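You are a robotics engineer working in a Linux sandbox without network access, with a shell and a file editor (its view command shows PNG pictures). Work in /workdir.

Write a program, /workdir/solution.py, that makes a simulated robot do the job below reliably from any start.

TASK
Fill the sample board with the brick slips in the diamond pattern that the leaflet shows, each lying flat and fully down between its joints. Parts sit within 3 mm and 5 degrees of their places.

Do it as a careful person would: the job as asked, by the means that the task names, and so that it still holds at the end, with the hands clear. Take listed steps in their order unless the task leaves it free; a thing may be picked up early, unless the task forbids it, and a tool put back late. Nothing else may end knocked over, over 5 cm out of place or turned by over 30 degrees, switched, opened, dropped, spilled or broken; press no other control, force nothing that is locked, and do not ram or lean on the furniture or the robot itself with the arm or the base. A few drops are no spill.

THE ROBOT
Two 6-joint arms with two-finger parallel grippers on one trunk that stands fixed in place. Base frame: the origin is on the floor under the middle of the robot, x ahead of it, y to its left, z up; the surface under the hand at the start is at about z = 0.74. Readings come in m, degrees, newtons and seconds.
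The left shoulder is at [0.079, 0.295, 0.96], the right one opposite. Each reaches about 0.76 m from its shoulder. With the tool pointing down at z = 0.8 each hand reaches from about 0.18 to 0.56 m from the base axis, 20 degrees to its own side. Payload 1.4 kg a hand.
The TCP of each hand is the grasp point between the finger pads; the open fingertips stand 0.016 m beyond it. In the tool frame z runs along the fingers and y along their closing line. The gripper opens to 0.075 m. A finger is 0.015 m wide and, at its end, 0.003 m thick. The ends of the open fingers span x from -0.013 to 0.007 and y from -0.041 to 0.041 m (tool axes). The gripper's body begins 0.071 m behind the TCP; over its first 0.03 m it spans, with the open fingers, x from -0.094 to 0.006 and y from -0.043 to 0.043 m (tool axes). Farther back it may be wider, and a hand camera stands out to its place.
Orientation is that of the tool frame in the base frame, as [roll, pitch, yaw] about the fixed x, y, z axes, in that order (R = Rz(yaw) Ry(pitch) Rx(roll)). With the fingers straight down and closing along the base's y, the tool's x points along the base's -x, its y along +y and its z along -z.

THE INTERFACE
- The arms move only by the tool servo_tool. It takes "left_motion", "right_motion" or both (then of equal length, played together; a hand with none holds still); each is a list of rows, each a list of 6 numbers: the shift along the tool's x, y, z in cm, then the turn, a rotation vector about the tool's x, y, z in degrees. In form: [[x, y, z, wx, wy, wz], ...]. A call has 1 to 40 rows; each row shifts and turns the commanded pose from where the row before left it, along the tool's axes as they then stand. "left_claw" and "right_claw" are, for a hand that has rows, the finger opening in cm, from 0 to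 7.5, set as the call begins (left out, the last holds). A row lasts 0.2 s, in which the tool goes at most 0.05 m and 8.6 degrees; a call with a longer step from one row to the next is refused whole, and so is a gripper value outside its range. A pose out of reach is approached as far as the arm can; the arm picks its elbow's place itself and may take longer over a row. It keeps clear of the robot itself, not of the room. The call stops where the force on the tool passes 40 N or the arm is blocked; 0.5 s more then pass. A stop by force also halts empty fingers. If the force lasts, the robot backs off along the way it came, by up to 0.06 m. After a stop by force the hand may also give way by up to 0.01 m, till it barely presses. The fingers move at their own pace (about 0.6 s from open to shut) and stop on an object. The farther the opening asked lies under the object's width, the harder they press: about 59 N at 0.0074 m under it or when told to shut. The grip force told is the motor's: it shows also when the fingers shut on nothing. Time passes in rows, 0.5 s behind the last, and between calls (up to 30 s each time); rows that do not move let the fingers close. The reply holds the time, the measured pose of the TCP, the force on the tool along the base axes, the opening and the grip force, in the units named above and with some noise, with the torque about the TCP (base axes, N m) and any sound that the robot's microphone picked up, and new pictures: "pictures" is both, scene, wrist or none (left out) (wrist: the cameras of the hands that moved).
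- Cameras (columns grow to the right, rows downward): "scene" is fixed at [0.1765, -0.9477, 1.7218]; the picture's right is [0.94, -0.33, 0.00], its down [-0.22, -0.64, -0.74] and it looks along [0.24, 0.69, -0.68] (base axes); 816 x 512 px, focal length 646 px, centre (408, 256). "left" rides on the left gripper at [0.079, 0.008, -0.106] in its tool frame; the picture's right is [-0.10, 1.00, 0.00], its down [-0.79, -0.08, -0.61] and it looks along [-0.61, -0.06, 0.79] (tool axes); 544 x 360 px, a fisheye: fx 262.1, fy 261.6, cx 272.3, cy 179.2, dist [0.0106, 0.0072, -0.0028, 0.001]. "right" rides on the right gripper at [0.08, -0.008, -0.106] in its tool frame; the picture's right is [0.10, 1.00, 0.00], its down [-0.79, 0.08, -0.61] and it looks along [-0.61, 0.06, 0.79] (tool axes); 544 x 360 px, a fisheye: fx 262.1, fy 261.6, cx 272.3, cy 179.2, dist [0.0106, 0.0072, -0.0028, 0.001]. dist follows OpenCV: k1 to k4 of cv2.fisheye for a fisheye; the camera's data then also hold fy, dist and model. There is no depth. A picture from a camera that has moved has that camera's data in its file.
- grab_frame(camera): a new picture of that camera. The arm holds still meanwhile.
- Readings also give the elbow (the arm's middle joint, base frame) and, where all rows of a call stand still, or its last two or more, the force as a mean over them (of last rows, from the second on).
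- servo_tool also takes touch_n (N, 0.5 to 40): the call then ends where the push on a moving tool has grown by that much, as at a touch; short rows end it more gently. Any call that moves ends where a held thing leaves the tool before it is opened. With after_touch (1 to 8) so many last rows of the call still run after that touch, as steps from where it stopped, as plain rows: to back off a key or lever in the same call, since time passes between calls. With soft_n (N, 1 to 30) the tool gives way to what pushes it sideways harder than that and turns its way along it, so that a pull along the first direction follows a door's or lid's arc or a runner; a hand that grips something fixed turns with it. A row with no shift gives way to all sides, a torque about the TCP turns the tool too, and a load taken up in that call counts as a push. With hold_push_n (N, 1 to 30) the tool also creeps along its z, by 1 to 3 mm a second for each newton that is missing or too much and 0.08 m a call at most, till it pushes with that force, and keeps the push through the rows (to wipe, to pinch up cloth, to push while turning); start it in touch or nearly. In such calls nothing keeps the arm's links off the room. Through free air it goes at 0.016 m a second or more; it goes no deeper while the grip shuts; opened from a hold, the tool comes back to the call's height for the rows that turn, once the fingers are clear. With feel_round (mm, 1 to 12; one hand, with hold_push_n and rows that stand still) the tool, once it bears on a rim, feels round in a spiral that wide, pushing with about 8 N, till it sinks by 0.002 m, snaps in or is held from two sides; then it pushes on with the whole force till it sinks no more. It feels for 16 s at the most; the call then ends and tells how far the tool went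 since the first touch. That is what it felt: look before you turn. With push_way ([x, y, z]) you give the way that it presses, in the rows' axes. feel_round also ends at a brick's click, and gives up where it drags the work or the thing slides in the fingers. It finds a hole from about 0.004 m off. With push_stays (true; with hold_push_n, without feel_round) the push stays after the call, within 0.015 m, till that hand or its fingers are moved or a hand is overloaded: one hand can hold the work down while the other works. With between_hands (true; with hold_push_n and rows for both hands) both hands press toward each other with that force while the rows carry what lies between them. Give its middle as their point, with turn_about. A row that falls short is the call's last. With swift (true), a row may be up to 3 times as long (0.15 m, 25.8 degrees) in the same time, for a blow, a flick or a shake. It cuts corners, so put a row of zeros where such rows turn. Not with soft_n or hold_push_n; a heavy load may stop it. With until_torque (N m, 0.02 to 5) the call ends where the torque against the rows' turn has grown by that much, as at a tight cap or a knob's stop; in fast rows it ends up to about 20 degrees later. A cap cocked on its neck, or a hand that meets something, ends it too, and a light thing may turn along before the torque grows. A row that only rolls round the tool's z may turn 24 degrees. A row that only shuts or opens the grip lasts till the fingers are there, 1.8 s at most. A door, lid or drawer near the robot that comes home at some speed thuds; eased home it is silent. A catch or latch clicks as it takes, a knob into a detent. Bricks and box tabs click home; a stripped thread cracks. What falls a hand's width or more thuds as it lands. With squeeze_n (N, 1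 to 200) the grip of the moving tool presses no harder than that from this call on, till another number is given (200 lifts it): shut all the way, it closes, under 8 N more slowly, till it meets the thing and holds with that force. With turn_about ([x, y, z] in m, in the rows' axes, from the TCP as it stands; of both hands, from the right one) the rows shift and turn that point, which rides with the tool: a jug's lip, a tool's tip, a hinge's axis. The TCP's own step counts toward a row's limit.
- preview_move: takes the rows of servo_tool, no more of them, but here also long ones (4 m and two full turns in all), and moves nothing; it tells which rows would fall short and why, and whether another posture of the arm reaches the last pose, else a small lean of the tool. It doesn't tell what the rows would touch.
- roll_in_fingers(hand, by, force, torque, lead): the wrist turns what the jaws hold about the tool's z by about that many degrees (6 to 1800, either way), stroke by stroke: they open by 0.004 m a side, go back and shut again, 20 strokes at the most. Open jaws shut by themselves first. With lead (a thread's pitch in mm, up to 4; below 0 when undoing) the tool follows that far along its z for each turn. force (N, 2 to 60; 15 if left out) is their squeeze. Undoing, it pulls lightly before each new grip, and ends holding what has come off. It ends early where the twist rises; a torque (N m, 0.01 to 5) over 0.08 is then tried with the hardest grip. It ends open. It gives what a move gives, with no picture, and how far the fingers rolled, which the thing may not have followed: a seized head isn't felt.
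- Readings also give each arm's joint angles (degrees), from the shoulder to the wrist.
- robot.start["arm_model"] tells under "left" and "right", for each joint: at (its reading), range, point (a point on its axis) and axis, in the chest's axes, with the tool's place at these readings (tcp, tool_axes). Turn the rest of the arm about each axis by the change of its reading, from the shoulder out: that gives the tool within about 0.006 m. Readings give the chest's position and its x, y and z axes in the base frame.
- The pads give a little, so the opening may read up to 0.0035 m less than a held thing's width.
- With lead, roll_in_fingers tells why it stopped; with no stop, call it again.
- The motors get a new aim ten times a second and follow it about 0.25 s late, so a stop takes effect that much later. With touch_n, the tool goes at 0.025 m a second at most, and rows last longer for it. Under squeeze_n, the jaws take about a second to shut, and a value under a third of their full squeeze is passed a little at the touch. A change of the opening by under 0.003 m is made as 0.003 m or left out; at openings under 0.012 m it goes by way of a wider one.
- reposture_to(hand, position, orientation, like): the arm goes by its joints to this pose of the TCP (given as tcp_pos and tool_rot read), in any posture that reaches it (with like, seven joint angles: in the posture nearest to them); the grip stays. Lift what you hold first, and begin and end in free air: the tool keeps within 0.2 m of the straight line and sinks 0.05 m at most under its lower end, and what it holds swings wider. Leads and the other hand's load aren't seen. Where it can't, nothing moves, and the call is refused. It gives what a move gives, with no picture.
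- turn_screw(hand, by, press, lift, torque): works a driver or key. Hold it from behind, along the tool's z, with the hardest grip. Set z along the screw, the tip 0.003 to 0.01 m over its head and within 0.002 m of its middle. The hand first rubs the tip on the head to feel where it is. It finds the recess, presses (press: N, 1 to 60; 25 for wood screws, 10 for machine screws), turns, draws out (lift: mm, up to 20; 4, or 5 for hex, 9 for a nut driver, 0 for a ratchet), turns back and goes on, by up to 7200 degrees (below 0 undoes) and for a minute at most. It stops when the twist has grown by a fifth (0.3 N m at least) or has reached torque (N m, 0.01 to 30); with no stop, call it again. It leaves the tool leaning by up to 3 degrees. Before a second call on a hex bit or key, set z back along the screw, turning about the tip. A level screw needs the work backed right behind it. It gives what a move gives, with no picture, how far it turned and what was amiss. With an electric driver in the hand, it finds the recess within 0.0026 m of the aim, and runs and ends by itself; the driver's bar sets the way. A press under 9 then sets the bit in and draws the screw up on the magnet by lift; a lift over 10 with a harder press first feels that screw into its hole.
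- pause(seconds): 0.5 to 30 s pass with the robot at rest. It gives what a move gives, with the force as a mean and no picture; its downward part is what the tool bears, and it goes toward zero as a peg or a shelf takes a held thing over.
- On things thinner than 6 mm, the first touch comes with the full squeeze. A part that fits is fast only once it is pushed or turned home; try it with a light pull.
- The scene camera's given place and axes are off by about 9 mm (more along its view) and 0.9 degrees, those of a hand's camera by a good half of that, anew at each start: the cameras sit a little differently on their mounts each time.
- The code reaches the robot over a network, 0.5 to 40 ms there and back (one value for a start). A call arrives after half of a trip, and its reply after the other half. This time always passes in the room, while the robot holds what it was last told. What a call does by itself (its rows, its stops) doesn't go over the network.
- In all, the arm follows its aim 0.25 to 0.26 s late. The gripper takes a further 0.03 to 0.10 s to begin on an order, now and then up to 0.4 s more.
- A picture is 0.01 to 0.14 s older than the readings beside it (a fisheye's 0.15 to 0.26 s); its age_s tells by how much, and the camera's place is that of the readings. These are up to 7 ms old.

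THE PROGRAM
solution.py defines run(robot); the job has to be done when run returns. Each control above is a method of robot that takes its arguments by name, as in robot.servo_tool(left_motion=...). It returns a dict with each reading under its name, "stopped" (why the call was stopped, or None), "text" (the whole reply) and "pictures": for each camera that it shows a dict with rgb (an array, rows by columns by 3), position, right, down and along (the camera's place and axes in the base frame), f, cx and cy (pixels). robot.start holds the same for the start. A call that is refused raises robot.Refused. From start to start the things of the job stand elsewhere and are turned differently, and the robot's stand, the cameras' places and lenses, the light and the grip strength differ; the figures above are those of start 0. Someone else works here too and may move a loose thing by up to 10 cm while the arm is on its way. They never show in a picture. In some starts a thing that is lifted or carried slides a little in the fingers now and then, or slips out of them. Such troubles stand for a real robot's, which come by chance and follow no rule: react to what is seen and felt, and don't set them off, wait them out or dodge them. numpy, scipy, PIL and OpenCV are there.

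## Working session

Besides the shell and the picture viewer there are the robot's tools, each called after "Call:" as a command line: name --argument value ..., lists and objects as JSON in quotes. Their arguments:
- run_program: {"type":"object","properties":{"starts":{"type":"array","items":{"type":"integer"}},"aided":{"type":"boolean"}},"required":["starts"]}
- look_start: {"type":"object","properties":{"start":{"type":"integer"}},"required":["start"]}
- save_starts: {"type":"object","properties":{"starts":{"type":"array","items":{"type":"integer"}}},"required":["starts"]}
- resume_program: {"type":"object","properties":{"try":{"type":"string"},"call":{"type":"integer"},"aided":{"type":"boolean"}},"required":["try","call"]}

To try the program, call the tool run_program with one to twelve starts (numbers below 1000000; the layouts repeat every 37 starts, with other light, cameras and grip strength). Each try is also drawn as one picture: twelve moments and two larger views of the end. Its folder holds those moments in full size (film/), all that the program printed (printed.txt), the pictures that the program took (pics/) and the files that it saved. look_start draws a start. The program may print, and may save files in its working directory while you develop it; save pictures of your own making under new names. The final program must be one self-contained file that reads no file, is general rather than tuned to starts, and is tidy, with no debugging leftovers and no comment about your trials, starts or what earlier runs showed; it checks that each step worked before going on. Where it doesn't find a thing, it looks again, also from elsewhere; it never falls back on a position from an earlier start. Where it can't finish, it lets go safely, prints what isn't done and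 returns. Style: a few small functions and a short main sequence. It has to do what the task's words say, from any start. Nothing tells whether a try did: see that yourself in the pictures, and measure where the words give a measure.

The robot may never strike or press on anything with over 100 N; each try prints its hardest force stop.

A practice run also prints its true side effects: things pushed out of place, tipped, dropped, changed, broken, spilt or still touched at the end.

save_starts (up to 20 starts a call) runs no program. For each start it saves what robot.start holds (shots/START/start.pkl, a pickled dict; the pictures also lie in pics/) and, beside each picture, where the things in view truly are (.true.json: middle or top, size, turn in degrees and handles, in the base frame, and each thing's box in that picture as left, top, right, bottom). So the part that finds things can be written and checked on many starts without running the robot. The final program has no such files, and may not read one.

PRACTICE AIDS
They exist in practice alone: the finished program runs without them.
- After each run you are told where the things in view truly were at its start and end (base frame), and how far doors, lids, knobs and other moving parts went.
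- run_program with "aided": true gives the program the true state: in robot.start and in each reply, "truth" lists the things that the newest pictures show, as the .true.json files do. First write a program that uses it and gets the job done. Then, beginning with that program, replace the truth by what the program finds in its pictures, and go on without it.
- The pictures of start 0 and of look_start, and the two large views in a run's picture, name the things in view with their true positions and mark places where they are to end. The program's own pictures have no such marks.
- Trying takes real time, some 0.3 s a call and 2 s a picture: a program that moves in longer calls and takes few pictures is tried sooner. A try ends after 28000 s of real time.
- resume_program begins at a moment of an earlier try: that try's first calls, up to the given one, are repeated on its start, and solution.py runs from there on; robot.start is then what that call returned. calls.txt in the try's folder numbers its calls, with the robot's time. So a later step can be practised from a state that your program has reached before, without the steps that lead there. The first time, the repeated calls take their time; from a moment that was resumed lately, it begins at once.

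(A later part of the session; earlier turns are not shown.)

```bash
cd /workdir && ls . src exp runs && cat build.sh && cat src/a_geom.py src/b_view.py src/c_models.py
```

```text
.:
an1.py
an10.py
an11.py
an12.py
an13.py
an14.py
an15.py
an2.py
an3.py
an4.py
an5.py
an6.py
an7.py
an8.py
an9.py
bf.py
boards.pkl
build.sh
cal.pkl
dbg.py
exp
finger.pkl
fit0.pkl
kin.py
lay.py
lib.py
pics
runs
shots
solution.py
src
start0
tk.py
v

exp:
e1.py
e2.py
e3.py
e4.py
rec.py

runs:
002_start1
003_start0
004_start10
004_start17
004_start19
005_start3
006_start19
007_start4
008_start4

src:
a_geom.py
b_view.py
c_models.py
d_chain.py
e_finding.py
f_arm.py
#!/bin/bash
cd /workdir; cat src/[a-y]_*.py > lib.py
import itertools
from collections import namedtuple

import cv2
import numpy as np

DEG = np.pi / 180
EX, EY, EZ = np.eye(3)


# ---------------------------------------------------------------- poses

def frame(shift=(0, 0, 0), turn=(0, 0, 0)):
    """The 4 x 4 pose with this place and this rotation vector."""
    pose = np.eye(4)
    pose[:3, :3] = cv2.Rodrigues(np.array(turn, float))[0]
    pose[:3, 3] = shift
    return pose


def from_axes(axes, place):
    """The pose whose x, y and z axes lie nearest to the three given."""
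    u, _, v = np.linalg.svd(np.array(axes, float).T)
    pose = frame(place)
    pose[:3, :3] = u @ v
    return pose


def invert(pose):
    back = np.eye(4)
    back[:3, :3] = pose[:3, :3].T
    back[:3, 3] = -pose[:3, 3] @ pose[:3, :3]
    return back


def apply(pose, points):
    return np.asarray(points) @ pose[:3, :3].T + pose[:3, 3]


def twist(pose):
    """Shift and rotation vector of a pose, as six numbers."""
    r = pose[:3, :3]
    axis = np.array([r[2, 1] - r[1, 2], r[0, 2] - r[2, 0], r[1, 0] - r[0, 1]]) / 2
    sine = np.linalg.norm(axis)
    return np.r_[pose[:3, 3], axis * np.arctan2(sine, (np.trace(r) - 1) / 2) / max(sine, 1e-12)]


def twisted(six):
    return frame(six[:3], six[3:])


def doubt_of(shifts, turns):
    """The covariance of a pose with these standard deviations, in mm and degrees."""
    return np.diag(np.r_[np.broadcast_to(shifts, 3) / 1000, np.broadcast_to(turns, 3) * DEG] ** 2)


def shifted(pose, shift):
    return frame(shift) @ pose


def heading(pose):
    return np.arctan2(pose[1, 0], pose[0, 0])


def unit(vectors):
    return vectors / (np.linalg.norm(vectors, axis=-1, keepdims=True) + 1e-12)


def corners(half):
    return np.array(list(itertools.product((-1, 1), repeat=3))) * half


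# ---------------------------------------------------------------- pictures and edge fitting

# Points on edges, the way along each, the way to its brighter side, and whether that side is known.
Edges = namedtuple("Edges", "points along bright signed")
# A fitted pose, its covariance, and which of the edge points were found in the picture.
Fit = namedtuple("Fit", "pose cov found edges")


def edges_of(rows):
    if not rows:
        return Edges(np.zeros((0, 3)), np.zeros((0, 3)), np.zeros((0, 3)), np.zeros(0, bool))
    return Edges(*(np.concatenate(part) for part in zip(*rows)))


def edge(points, along, bright, signed=True):
    points = np.asarray(points, float)
    return Edges(points, np.broadcast_to(along, points.shape), np.broadcast_to(bright, points.shape),
                 np.full(len(points), signed))


def some(edges, keep):
    return Edges(*(part[keep] for part in edges))


def sample(image, pixels):
    """The image at fractional pixels, of shape (m, n, 2)."""
    pixels = pixels.astype(np.float32)
    return cv2.remap(image, pixels[..., 0], pixels[..., 1], cv2.INTER_LINEAR)


class View:
    """A picture of a hand's fisheye camera."""

    def __init__(self, picture):
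        self.lens = picture
        self.image = cv2.GaussianBlur(picture["rgb"].astype(np.float32), (0, 0), 0.7)
        self.read_pose = from_axes([picture[k] for k in ("right", "down", "along")], picture["position"])
        rows, columns = self.image.shape[:2]
        v, u = np.mgrid[:rows, :columns]
        self.usable = ((np.hypot(u - picture["cx"], v - picture["cy"]) < 0.505 * columns)
                       & (u > 2) & (v > 2) & (u < columns - 3) & (v < rows - 3))

    def project(self, points):
        """Pixels of points given in the camera's frame."""
        lens = self.lens
        radius = np.hypot(points[..., 0], points[..., 1]) + 1e-12
        angle = np.arctan2(radius, points[..., 2])
        scale = angle * np.polyval(np.r_[lens["dist"][::-1], 1], angle ** 2) / radius
        return np.stack([lens["f"] * points[..., 0] * scale + lens["cx"],
                         lens["fy"] * points[..., 1] * scale + lens["cy"]], -1)

    def lookup(self, image, points):
        """The image's values where these points of the camera's frame are seen."""
        pixels = np.rint(self.project(points)).astype(int)
        return image[np.clip(pixels[..., 1], 0, len(image) - 1), np.clip(pixels[..., 0], 0, image.shape[1] - 1)]

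    def rectify(self, image, camera, xs, ys, z):
        """The image laid onto a level grid, as seen by a camera at this pose."""
        grid = np.stack(np.broadcast_arrays(xs[:, None], ys, z), -1)
        return sample(image, self.project(apply(invert(camera), grid).astype(np.float32)))

    def sees(self, points):
        return self.lookup(self.usable, points)

    def cover(self, solids, margin=3):
        """Rule out the pixels that show these convex solids, each given by its corners."""
        mask = np.zeros(self.usable.shape, np.uint8)
        for solid in solids:
            cv2.fillConvexPoly(mask, cv2.convexHull(np.rint(self.project(solid)).astype(np.int32)), 1)
        self.usable = self.usable & (cv2.dilate(mask, np.ones((2 * margin + 1,) * 2, np.uint8)) == 0)

    def contrasts(self, pose, edges, reach):
        """Contrast across each edge in half pixels up to `reach`, and the pixels per change of pose."""
        pixels = self.project(apply(pose, edges.points))
        slopes = np.stack([self.project(apply(pose, edges.points + 1e-5 * e)) - pixels for e in np.eye(3)], 1) / 1e-5
        along = unit(np.einsum("nk,nkc->nc", edges.along, slopes))
        across = along[:, ::-1] * (-1, 1)
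        gain = np.einsum("nkc,nc->nk", slopes, across)
        side = np.where((gain * edges.bright).sum(1) < 0, -1, 1)[:, None]
        across, gain = across * side, gain * side
        steps = np.arange(-2 * reach - 1, 2 * reach + 2) / 2
        line = pixels[:, None] + across[:, None] * steps[:, None]
        profile = sum(sample(self.image, line + along[:, None] * s) for s in (-1.5, 0, 1.5)) / 3
        change = profile[:, 2:] - profile[:, :-2]
        contrast = np.where(edges.signed[:, None], change.mean(2), np.linalg.norm(change, axis=2) / 3 ** 0.5)
        level = profile.mean((1, 2))[:, None] + 30
        return contrast / level, np.hstack([gain, np.cross(edges.points, gain)])


def search_pose(view, pose, edges, doubt):
    """The change of pose, drawn from ever narrower clouds, that lays most edges on contrast."""
    rng, spread = np.random.default_rng(0), np.linalg.cholesky(doubt)
    blur = np.linalg.norm(view.contrasts(pose, edges, 1)[1] @ spread, axis=1)
    reach = int(np.clip(3 * np.percentile(blur, 80), 4, 40))
    contrast, gain = view.contrasts(pose, edges, reach)
    strength, gain = np.tanh(contrast / 0.1).astype(np.float32), gain @ spread
    best = np.zeros((1, 6))
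    for width in (1, 0.6, 0.35, 0.2, 0.1, 0.05):
        blurred = cv2.GaussianBlur(strength, (0, 0), sigmaX=max(0.5, 0.25 * width * reach), sigmaY=0.01)
        cloud = np.vstack([best, best[rng.integers(len(best), size=800)] + rng.normal(size=(800, 6)) * width])
        at = np.clip(np.rint(2 * (cloud @ gain.T + reach)).astype(int), 0, 4 * reach)
        score = blurred[np.arange(len(gain)), at].mean(1) - 0.002 * (cloud ** 2).sum(1)
        best = cloud[np.argsort(-score)[:12]]
    return spread @ best[0]


def edge_offsets(view, pose, edges, reach):
    """How many pixels from its expected place each edge is seen, and whether it is seen at all."""
    contrast, gain = view.contrasts(pose, edges, reach)
    peak = np.argmax(contrast[:, 1:-1], 1) + 1
    before, top, after = (contrast[np.arange(len(peak)), peak + k] for k in (-1, 0, 1))
    offset = (peak + 0.5 * (before - after) / np.minimum(before - 2 * top + after, -1e-9)) / 2 - reach
    return offset, (top > 0.02) & (top >= before) & (top >= after), gain


def align(view, pose, visible_edges, doubt):
    """Fit a model's pose in the camera's frame; `doubt` is the covariance of `pose` along the model's axes."""
    guess, edges, prior = pose, visible_edges(pose), np.linalg.inv(doubt)
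    if len(edges.points) >= 12:
        pose = pose @ twisted(search_pose(view, pose, edges, doubt))
        edges = visible_edges(pose)
    if len(edges.points) < 12:
        return Fit(guess, doubt, np.zeros(len(edges.points), bool), edges)
    for reach in (4, 3, 3, 2, 2, 2):
        offset, found, gain = edge_offsets(view, pose, edges, reach)
        drift, change = twist(invert(guess) @ pose), np.zeros(6)
        for _ in range(5):
            weight = found / (1 + ((offset - gain @ change) / (0.25 * reach)) ** 2)
            information = gain.T @ (gain * weight[:, None]) + prior
            change = np.linalg.solve(information, gain.T @ (offset * weight) - prior @ drift)
        pose = pose @ twisted(change)
    return Fit(pose, np.linalg.inv(information), found & (np.abs(offset - gain @ change) < 1), edges)


def support(fit):
    return fit.found.mean() if len(fit.found) else 0.0


def behind_boxes(eye, points, boxes):
    """Which points are hidden from `eye` by boxes, each given as (pose, half size)."""
    hidden = np.zeros(len(points), bool)
    for pose, half in boxes:
        start = apply(invert(pose), eye)
        ray = apply(invert(pose), points) - start + 1e-12
        low, high = (-half - start) / ray, (half - start) / ray
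        enter, leave = np.minimum(low, high).max(1), np.maximum(low, high).min(1)
        hidden |= (enter < leave) & (enter < 1) & (leave > 0)
    return hidden


# ---------------------------------------------------------------- the hand's shape (tool frame)

TIP = 0.016
FINGER_Z = np.array([16, 14, 8, 0, -10, -20, -35, -50, -64]) * 1e-3
FINGER_THICK = np.array([2.5, 2.75, 3.7, 5.0, 6.5, 10.1, 16.1, 22.0, 25.0]) * 1e-3
FINGER_FRONT = np.array([6.8, 6.9, 7.0, 7.2, 7.3, 7.5, 7.8, 8.1, 8.4]) * 1e-3
FINGER_BACK = np.array([-4.5, -4.9, -11.9, -19.6, -27.9, -36.0, -48.0, -60.0, -71.0]) * 1e-3
PAD_RELIEF = -0.0004 + 0.04 * (TIP - FINGER_Z)


def finger_sections(opening, side):
    """The four corners of a finger at each height, from its tip to its root."""
    inner, outer = side * (opening / 2 + PAD_RELIEF), side * (opening / 2 + FINGER_THICK)
    return np.stack([np.c_[x, y, FINGER_Z] for x, y in (
        (FINGER_FRONT, outer), (FINGER_BACK, inner), (FINGER_FRONT, inner), (FINGER_BACK, outer))], 1)


def hand_solids(opening):
    solids = [corners((0.052, 0.0125, 0.02)) + (-0.043, y, -0.081) for y in np.linspace(-0.055, 0.055, 6)]
    for side in (-1, 1):
        sections = finger_sections(opening, side)
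        solids += [np.vstack(pair) for pair in zip(sections, sections[1:])]
    return solids


def finger_outline(opening):
    """The edges at which the fingers stand dark against the table, seen from the hand's camera."""
    rows = []
    for side in (-1, 1):
        sections = finger_sections(opening, side)
        for corner, last, bright in ((0, -0.048, side * EY), (1, -0.024, -side * EY)):
            heights = np.arange(0.012, last, -0.002)
            line = np.stack([np.interp(-heights, -FINGER_Z, c) for c in sections[:, corner].T], 1)
            rows.append(edge(line, unit(np.gradient(line, axis=0)), bright))
        tip = np.linspace(sections[0, 0], sections[0, 2], 5)[1:-1]
        rows += [edge(tip, EY, EX + EZ)] * 2
    return edges_of(rows)


# ---------------------------------------------------------------- the board and the slips
# The board's frame lies at the middle of the label, level with the joints' tops, x away from the robot.
# A slip's frame lies at its middle, x along its course, z through its face.

COURSE, STRETCH = 0.060, 0.110
JOINT_TOP, JOINT_FOOT = 0.0025, 0.0045      # half widths of a joint, above and below its chamfer
CHAMFER, POCKET_DEPTH = 0.003, 0.010
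FULL, HALF = np.array([0.050, 0.025, 0.010]), np.array([0.0225, 0.025, 0.010])
SIZE = {"red": FULL, "yellow": FULL, "grey": FULL, "half": HALF}
LEAFLET = (("red", "yellow", "red"),
           ("half", "grey", "grey", "half"),
           ("grey", None, "grey"),
           ("half", "grey", "grey", "half"),
           ("red", "yellow", "red"))


class Pocket:
    """A place between the joints, and the kind of slip that belongs in it."""

    def __init__(self, kind, course, x, y):
        self.kind, self.course = kind, course
        self.middle = np.array([x, y, 0.0])
        self.cell = SIZE[kind][1::-1] + 0.005
        self.seat = frame((x, y, SIZE[kind][2] - POCKET_DEPTH), (0, 0, 90 * DEG))
        self.filled = False


def leaflet_pockets():
    pockets = []
    for course, kinds in enumerate(LEAFLET):
        y = 1.5 * STRETCH
        for kind in kinds:
            length = STRETCH / 2 if kind == "half" else STRETCH
            if kind:
                pockets.append(Pocket(kind, course, (2 - course) * COURSE, y - length / 2))
            y -= length
    return pockets


def pocket_edges(view, pose, pocket):
    """The edges of an empty pocket's walls that the camera can tell apart."""
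    eye, rows = invert(pose)[:3, 3], []
    for axis, sign in itertools.product((0, 1), (-1, 1)):
        out, along = sign * np.eye(3)[axis], np.eye(3)[1 - axis]
        span = pocket.cell[1 - axis] - 0.009
        centre = pocket.middle + out * pocket.cell[axis] + np.linspace(-span, span, int(span / 0.0035))[:, None] * along
        lines = [centre - out * JOINT_TOP, centre - out * JOINT_FOOT - EZ * CHAMFER,
                 centre - out * JOINT_FOOT - EZ * POCKET_DEPTH]
        distance = np.linalg.norm(centre - eye, axis=1)
        sight = unit(centre - eye)
        lean = np.arctan2(sight @ out, -sight[:, 2])
        pixels = view.lens["f"] / distance
        chamfer = pixels * ((JOINT_FOOT - JOINT_TOP) * np.cos(lean) + CHAMFER * np.sin(lean))
        wall = pixels * (POCKET_DEPTH - CHAMFER) * np.sin(lean)
        rows += [edge(lines[0][(wall < 0.7) | (chamfer > 3.5)], along, out),
                 edge(lines[1][(wall > 3) & (chamfer > 3.5)], along, out),
                 edge(lines[2][wall > 3], along, -out)]
    edges = edges_of(rows)
    mouth = edges.points + (eye - edges.points) * (-edges.points[:, 2:] / (eye[2] - edges.points[:, 2:]))
    return some(edges, (np.abs(mouth - pocket.middle)[:, :2] < pocket.cell - JOINT_TOP + 1e-4).all(1))


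def box_edges(view, pose, half, step=0.004):
    """The edges of a box that face the camera and that it can tell apart."""
    eye, rows = invert(pose)[:3, 3], []
    for axis in range(3):
        i, j = (axis + 1) % 3, (axis + 2) % 3
        span = half[axis] - 0.003
        for si, sj in itertools.product((-1, 1), repeat=2):
            points = np.zeros((int(2 * span / step) + 1, 3))
            points[:, axis], points[:, i], points[:, j] = np.linspace(-span, span, len(points)), si * half[i], sj * half[j]
            sight = np.array([si * eye[i] - half[i], sj * eye[j] - half[j]])
            widths = 2 * half[[j, i]] * sight / np.hypot(*sight) * view.lens["f"] / np.linalg.norm(eye)
            if widths.max() > 0 and not 0 < widths.min() < 2.5 and widths.max() > 2.5:
                rows.append(edge(points, np.eye(3)[axis], si * np.eye(3)[i] + sj * np.eye(3)[j], False))
    return edges_of(rows)


def in_sight(view, pose, edges, boxes=()):
    """The edges that neither the hand nor boxes hide; the boxes are given in the model's frame."""
    keep = view.sees(apply(pose, edges.points))
    return some(edges, keep & ~behind_boxes(invert(pose)[:3, 3], edges.points, boxes))
```

```bash
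cd /workdir && cat src/d_chain.py src/e_finding.py src/f_arm.py
```

```text
# ---------------------------------------------------------------- the arms

JOINTS = [0, 1, 3, 4, 5, 6]


class Chain:
    """An arm's kinematics as its readings have it."""

    def __init__(self, start, side):
        model = start["arm_model"][side]
        chest = from_axes(start["chest axes"], start["chest position"])
        self.zero = np.radians(model["at"])[JOINTS]
        self.limits = np.radians(model["range"])[JOINTS].T
        self.points = apply(chest, model["point"])[JOINTS]
        self.axes = unit(np.array(model["axis"])[JOINTS] @ chest[:3, :3].T)
        self.home = chest @ from_axes(model["tool_axes"], model["tcp"])
        self.spins = np.zeros((6, 4, 4))
        self.spins[:, :3, :3] = np.cross(np.eye(3), self.axes[:, None])
        self.spins[:, :3, 3] = np.cross(self.points, self.axes)

    def links(self, joints):
        angles = (joints - self.zero)[:, None, None]
        turns = np.eye(4) + np.sin(angles) * self.spins + (1 - np.cos(angles)) * self.spins @ self.spins
        return np.array(list(itertools.accumulate(turns, np.matmul)))

    def tool(self, joints):
        return self.links(joints)[-1] @ self.home

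    def jacobian(self, joints):
        """The tool's twist, in its own axes, for a turn of each joint."""
        links = self.links(joints)
        links = invert(links[-1] @ self.home) @ links
        axes = np.einsum("nij,nj->ni", links[:, :3, :3], self.axes)
        points = np.einsum("nij,nj->ni", links[:, :3, :3], self.points) + links[:, :3, 3]
        return np.vstack([np.cross(points, axes).T, axes.T])

    def solve(self, pose, joints=None):
        """The joint angles, elbow up, that give this pose; None if there are none."""
        if joints is None:
            out = pose[:3, 3] - self.points[0]
            swing = np.arctan2(-out[1], out[0])
            joints = np.r_[swing, np.radians([40, 80, 50, 90]), swing + np.arctan2(-pose[1, 0], -pose[0, 0])]
        for _ in range(20):
            miss = twist(invert(self.tool(joints)) @ pose)
            if np.abs(miss).max() < 1e-6:
                return joints
            slopes = self.jacobian(joints)
            step = np.linalg.solve(slopes.T @ slopes + 1e-8 * np.eye(6), slopes.T @ miss)
            joints = joints + step * min(1, 0.4 / np.abs(step).max())
        return None

    def rows(self, start, end, step):
        """Rows for servo_tool that take the joints evenly from start to end, by at most `step` a row."""
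        for count in itertools.count(1):
            poses = [self.tool(joints) for joints in np.linspace(start, end, count + 1)]
            rows = np.array([twist(invert(a) @ b) for a, b in zip(poses, poses[1:])])
            if np.linalg.norm(rows[:, :3], axis=1).max() < step and np.linalg.norm(rows[:, 3:], axis=1).max() < 8.4 * DEG:
                return (rows * np.repeat([100, 1 / DEG], 3)).tolist()


def read_pose(reply, side):
    roll, pitch, yaw = np.radians(reply[side + "_tool_rot"])
    return frame(reply[side + "_tcp_pos"], EZ * yaw) @ frame(turn=EY * pitch) @ frame(turn=EX * roll)


# ---------------------------------------------------------------- finding the board and the slips

TABLE = -0.022                              # the table's height in the board's frame
GRID = 0.003
# The slips' tints against the table's: log of red over green, and of green over blue.
TINT = {"red": (0.63, 0.15), "half": (0.63, 0.15), "yellow": (0.17, 0.49), "grey": (-0.03, -0.2)}
Slip = namedtuple("Slip", "kind pose")


def tints(view):
    logs = np.log(cv2.GaussianBlur(view.image, (0, 0), 0.8) + 4)
    return logs[..., :2] - logs[..., 1:]


def table_tint(view):
    grey = view.image.mean(2)
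    return np.median(tints(view)[view.usable & (grey > np.median(grey[view.usable]))], 0)


def colour_maps(view, balance):
    """For each kind, an image that is 1 where its colour shows, -1 where not, and 0 where nothing is seen."""
    seen = tints(view) - balance
    return {kind: (np.clip(2 - 3.5 * np.linalg.norm(seen - tint, axis=2) / np.hypot(*tint), -1, 1)
                   * view.usable).astype(np.float32) for kind, tint in TINT.items()}


def turned_grid(reach, yaw):
    """The coordinates of a square of grid cells, in axes that are turned by `yaw`."""
    steps = GRID * np.arange(-int(reach / GRID), int(reach / GRID) + 1)
    return np.stack(np.meshgrid(steps, steps, indexing="ij"), -1) @ frame(turn=EZ * yaw)[:2, :2]


def ridges(image):
    return cv2.GaussianBlur(image, (0, 0), 0.8) - cv2.GaussianBlur(image, (0, 0), 2.5)


def joint_pattern(pockets, yaw):
    cells = turned_grid(0.21, yaw)
    inside = (np.abs(cells) < (2.5 * COURSE + JOINT_TOP, 1.5 * STRETCH + JOINT_TOP)).all(2)
    for pocket in pockets:
        inside &= (np.abs(cells - pocket.middle[:2]) > pocket.cell - JOINT_TOP).any(2)
    return ridges(inside.astype(np.float32))


def board_guesses(view, camera, pockets):
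    """Likely poses of the empty board in the camera's frame, for a camera that may be tipped unknowingly."""
    xs = ys = np.arange(-0.39, 0.39, GRID)
    patterns = {yaw: joint_pattern(pockets, yaw) for yaw in np.radians(np.arange(-18, 19, 3))}
    relief, guesses = np.log(view.image.mean(2) + 10), []
    for tip in itertools.product(np.radians([-7, -3.5, 0, 3.5, 7]), repeat=2):
        tipped = frame(camera[:3, 3], tip + (0,)) @ shifted(camera, -camera[:3, 3])
        level = np.clip(ridges(view.rectify(relief, tipped, xs, ys, 0)), -0.1, 0.1)
        level *= cv2.erode(view.rectify(view.usable.astype(np.uint8), tipped, xs, ys, 0), np.ones((5, 5)))
        for yaw, pattern in patterns.items():
            _, score, _, (j, i) = cv2.minMaxLoc(cv2.filter2D(level, -1, pattern, borderType=cv2.BORDER_CONSTANT))
            guesses.append((score, invert(tipped) @ frame((xs[i], ys[j], 0), EZ * yaw)))
    return [pose for _, pose in sorted(guesses, key=lambda guess: -guess[0])[:6]]


def slip_boxes(slips, pose=np.eye(4)):
    """The slips as boxes in the frame of `pose`."""
    return [(invert(pose) @ slip.pose, SIZE[slip.kind] - 0.0005) for slip in slips]


def fit_board(view, pose, doubt, pockets, loose):
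    """Fit the board by its empty pockets and the slips that sit in the others."""
    seated = [Slip(pocket.kind, pocket.seat) for pocket in pockets if pocket.filled]

    def visible_edges(pose):
        rows = [pocket_edges(view, pose, pocket) for pocket in pockets if not pocket.filled]
        for slip in seated:
            edges = box_edges(view, pose @ slip.pose, SIZE[slip.kind], 0.007)
            turn = slip.pose[:3, :3].T
            edges = Edges(apply(slip.pose, edges.points), edges.along @ turn, edges.bright @ turn, edges.signed)
            rows.append(some(edges, edges.points[:, 2] > 0.005))
        return in_sight(view, pose, edges_of(rows), slip_boxes(seated + loose))

    first = align(view, pose, visible_edges, doubt)
    return align(view, first.pose, visible_edges, doubt_of(2, 0.7))


def fit_slip(view, camera, slip, doubt, others=(), floor=-1.0):
    """Fit a slip whose pose in the board's frame is roughly known; what lies under `floor` is hidden."""
    def visible_edges(pose):
        edges = box_edges(view, pose, SIZE[slip.kind])
        edges = some(edges, apply(camera @ pose, edges.points)[:, 2] > floor)
        return in_sight(view, pose, edges, slip_boxes(others, camera @ pose))

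    return align(view, invert(camera) @ slip.pose, visible_edges, doubt)


def top_points(kind, inset=0.004):
    """Points spread over a slip's face."""
    x, y, z = SIZE[kind] - (inset, inset, 0)
    return np.array(list(itertools.product(np.linspace(-x, x, 9), np.linspace(-y, y, 5), [z])))


def colour_share(view, colours, camera, slip):
    """From 1 if the slip's whole face shows its colour to -1 if it shows another; 0 if it is hidden."""
    return view.lookup(colours[slip.kind], apply(invert(camera) @ slip.pose, top_points(slip.kind))).mean()


def footprint_pattern(kind, yaw):
    outside = (np.abs(turned_grid(0.066, yaw)) - SIZE[kind][:2]).max(2)
    inside, ring = outside < -0.001, (outside > 0.001) & (outside < 0.008)
    return (inside / inside.sum() - 0.5 * ring / ring.sum()).astype(np.float32)


def slip_guesses(view, colours, camera, floor):
    """Slips that would explain the colours if they lay flat at this height, with a score for each."""
    xs, ys = (camera[axis, 3] + np.arange(-0.39, 0.39, GRID) for axis in (0, 1))
    yaws = np.radians(np.arange(0, 180, 7.5))
    for kind, half in SIZE.items():
        ground = np.minimum(*(view.rectify(colours[kind], camera, xs, ys, floor + z) for z in (0.005, 2 * half[2])))
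        scores = np.array([cv2.filter2D(ground, -1, footprint_pattern(kind, yaw)) for yaw in yaws])
        best = scores.max(0)
        for i, j in np.argwhere((best > 0.6) & (best == cv2.dilate(best, np.ones((11, 11))))):
            yield best[i, j], Slip(kind, frame((xs[i], ys[j], floor + half[2]), EZ * yaws[scores[:, i, j].argmax()]))


def overlap(one, other):
    """Whether two slips would take up the same room."""
    core = top_points(one.kind, 0.012) * (1, 1, 0)
    return (np.abs(apply(invert(other.pose) @ one.pose, core)) < SIZE[other.kind]).all(1).any()


def find_slips(view, colours, camera):
    """The slips that lie flat on the table, the best seen first."""
    found = []
    for score, guess in slip_guesses(view, colours, camera, TABLE):
        turns = (0, 90 * DEG) if guess.kind == "half" else (0,)
        for turn in turns:
            turned = Slip(guess.kind, guess.pose @ frame(turn=EZ * turn))
            fit = fit_slip(view, camera, turned, doubt_of((4, 4, 1.5), (0.6, 0.6, 6)))
            if support(fit) > 0.55 and fit.found.sum() > 15:
                found.append((score + 2 * support(fit), Slip(guess.kind, camera @ fit.pose)))
    slips = []
    for _, slip in sorted(found, key=lambda pair: -pair[0]):
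        if not any(overlap(slip, other) or overlap(other, slip) for other in slips):
            slips.append(slip)
    return slips


# ---------------------------------------------------------------- an arm that learns its errors

BOARD_GUESS = np.array([0.4, 0.0, 0.762])
# What may be off, and what changes from look to look: six joints, the camera's mount, the board's pose.
ERROR_SPREAD = np.r_[np.radians([1, 1.5, 1.5, 4, 4, 4]), [0.003] * 3, [0.6 * DEG] * 3, 0.2, 0.2, 0.01, [0.4 * DEG] * 2, 0.3]
JITTER = np.r_[[0.15 * DEG] * 6, [0.0004] * 3, [0.05 * DEG] * 3, np.zeros(6)]
FRICTION_LAG = np.radians([0.25, 0.7, 0.55, 0.45, 0.4, 0.35])
STILL = [[0.0] * 6]


class Arm(Chain):
    """An arm in the board's frame."""

    def __init__(self, robot, side):
        super().__init__(robot.start, side)
        self.robot, self.side, self.sign = robot, side, 1 if side == "left" else -1
        self.mount = invert(read_pose(robot.start, side)) @ View(robot.start["pictures"][side]).read_pose
        self.errors, self.lasting, self.doubt = np.zeros(18), np.zeros(18), np.diag(ERROR_SPREAD ** 2)
        self.lag = np.array([-FRICTION_LAG, FRICTION_LAG])
        self.aim = self.zero
        self.balance = None
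        self.note(robot.start)

    def note(self, reply):
        self.reply, self.opening = reply, reply[self.side + "_grip_width"]
        coarse = np.radians(reply[self.side + "_joint angles"])[JOINTS]
        fine = self.solve(read_pose(reply, self.side), coarse)
        self.joints = coarse if fine is None else fine

    def board(self, errors=None):
        """The board's pose in the base frame."""
        return shifted(twisted((self.errors if errors is None else errors)[12:]), BOARD_GUESS)

    def camera(self, joints=None, errors=None):
        joints, errors = self.joints if joints is None else joints, self.errors if errors is None else errors
        return invert(self.board(errors)) @ self.tool(joints + errors[:6]) @ self.mount @ twisted(errors[6:12])

    def hand(self, joints=None):
        """The true pose of the TCP."""
        return self.camera(joints) @ invert(self.mount)

    def joints_for(self, hand, near=None):
        """The joint readings at which the TCP truly has this pose; None if there are none."""
        offsets = self.errors[:6]
        tool = self.board() @ hand @ self.mount @ invert(self.mount @ twisted(self.errors[6:12]))
        joints = self.solve(tool, None if near is None else near + offsets)
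        return None if joints is None else joints - offsets

    def expected_board(self, errors):
        """The board's pose in the camera's frame, and how it changes with each error."""
        camera = self.camera(errors=errors)
        slopes = [twist(camera @ invert(self.camera(errors=errors + 1e-6 * e))) / 1e-6 for e in np.eye(18)]
        return invert(camera), np.array(slopes).T

    def board_doubt(self):
        slopes = self.expected_board(self.errors)[1]
        return slopes @ (self.doubt + np.diag(JITTER ** 2)) @ slopes.T

    def learn(self, fit):
        """Take a sight of the board into the errors, as an iterated Kalman filter does."""
        doubt = self.doubt + np.diag((0.2 * JITTER) ** 2)
        total = doubt + np.diag(JITTER ** 2)
        for _ in range(4):
            pose, slopes = self.expected_board(self.errors)
            weights = slopes.T @ np.linalg.inv(slopes @ total @ slopes.T + fit.cov)
            news = weights @ (twist(invert(pose) @ fit.pose) + slopes @ (self.errors - self.lasting))
            self.errors = self.lasting + total @ news
        self.lasting = self.lasting + doubt @ news
        doubt = doubt - doubt @ weights @ slopes @ doubt
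        self.doubt = (doubt + doubt.T) / 2

    def fit_fingers(self, view):
        """Find where the camera truly sits by the fingers' outline; tells whether that was seen."""
        outline = finger_outline(self.opening)
        fit = align(view, invert(self.mount), lambda pose: outline, doubt_of(6, 0.4))
        fit = align(view, fit.pose, lambda pose: outline, doubt_of(1.5, 0.3))
        if support(fit) > 0.7:
            self.mount = invert(fit.pose)
        return support(fit) > 0.7

    def view(self):
        """The newest picture, with the hand's own parts ruled out."""
        view = View(self.reply["pictures"][self.side])
        view.cover([apply(invert(self.mount), solid) for solid in hand_solids(self.opening)])
        return view

    def servo(self, rows, look=False, claw=None):
        """Play rows, in as many calls as they need; tells whether they ran through."""
        for first in range(0, len(rows), 40):
            orders = {self.side + "_motion": rows[first:first + 40]}
            if claw is not None:
                orders[self.side + "_claw"] = 100 * claw
            if look and first + 40 >= len(rows):
                orders["pictures"] = "wrist"
            self.note(self.robot.servo_tool(**orders))
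            if self.reply["stopped"]:
                trace("STOPPED", self.reply["stopped"])
                return False
        return True

    def reposture(self, position, orientation):
        """Go to a pose as it is read, which also makes the commanded pose known."""
        self.note(self.robot.reposture_to(hand=self.side, position=position, orientation=orientation))
        commanded = read_pose({"_tcp_pos": position, "_tool_rot": orientation}, "")
        self.aim = self.solve(commanded, self.joints)

    def drive(self, path, step=0.035, look=False, claw=None, free=True):
        """Move through these joint angles, aiming past each by as much as friction holds the joints back."""
        rows, aim, joints = [], self.aim, self.joints
        for goal in path:
            way = np.clip((goal - joints) / (0.08 * DEG), -1, 1)
            lead = np.where(way > 0, self.lag[1], self.lag[0])
            lead = np.abs(way) * lead + (1 - np.abs(way)) * (aim - joints)
            rows += self.rows(aim, joints + lead, step) + self.rows(joints + lead, goal + lead, step)
            aim, joints = goal + lead, goal
        if not self.servo(rows + STILL * (1 + look), look, claw):
            self.aim = self.joints
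            return False
        self.aim = aim
        if free:
            for row, moved in zip(self.lag, (way == -1, way == 1)):
                row += 0.7 * moved * (np.clip(aim - self.joints, -1.6 * DEG, 1.6 * DEG) - row)
        return True

    def miss(self, hand):
        """How far the fingertips, or the ends of a slip between them, are from where this pose has them."""
        points = np.array([[-0.05, 0, 0.02], [0.05, 0, 0.02]])
        return np.linalg.norm(apply(self.hand(), points) - apply(hand, points), axis=1).max()

    def go(self, hand, within=np.inf, tries=5, **manner):
        """Go a short way to a pose, and correct till the readings are near enough; tells whether they are."""
        for _ in range(tries):
            joints = self.joints_for(hand, self.joints)
            if joints is None or not self.drive([joints], **manner):
                return False
            trace("  go", m6(invert(shifted(np.eye(4), hand[:3, 3])) @ self.hand() @ invert(shifted(hand, -hand[:3, 3]))), self.reply[self.side + "_ft_force"])
            if self.miss(hand) < within:
                return True
        return False

    def travel(self, hand, lowest, load=((0, 0, TIP),), **manner):
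        """Go a long way to a pose, keeping the load's points, given in the tool's frame, above a height."""
        path = list(np.linspace(self.joints, self.joints_for(hand), 5)[1:])
        for i, joints in enumerate(path[:-1]):
            on_way = self.hand(joints)
            raised = self.joints_for(shifted(on_way, EZ * max(0, lowest - apply(on_way, load)[:, 2].min())), joints)
            path[i] = joints if raised is None else raised
        return self.drive(path, **manner)

    def claw(self, opening, look=False):
        return self.servo(STILL * 3, look, opening)
```

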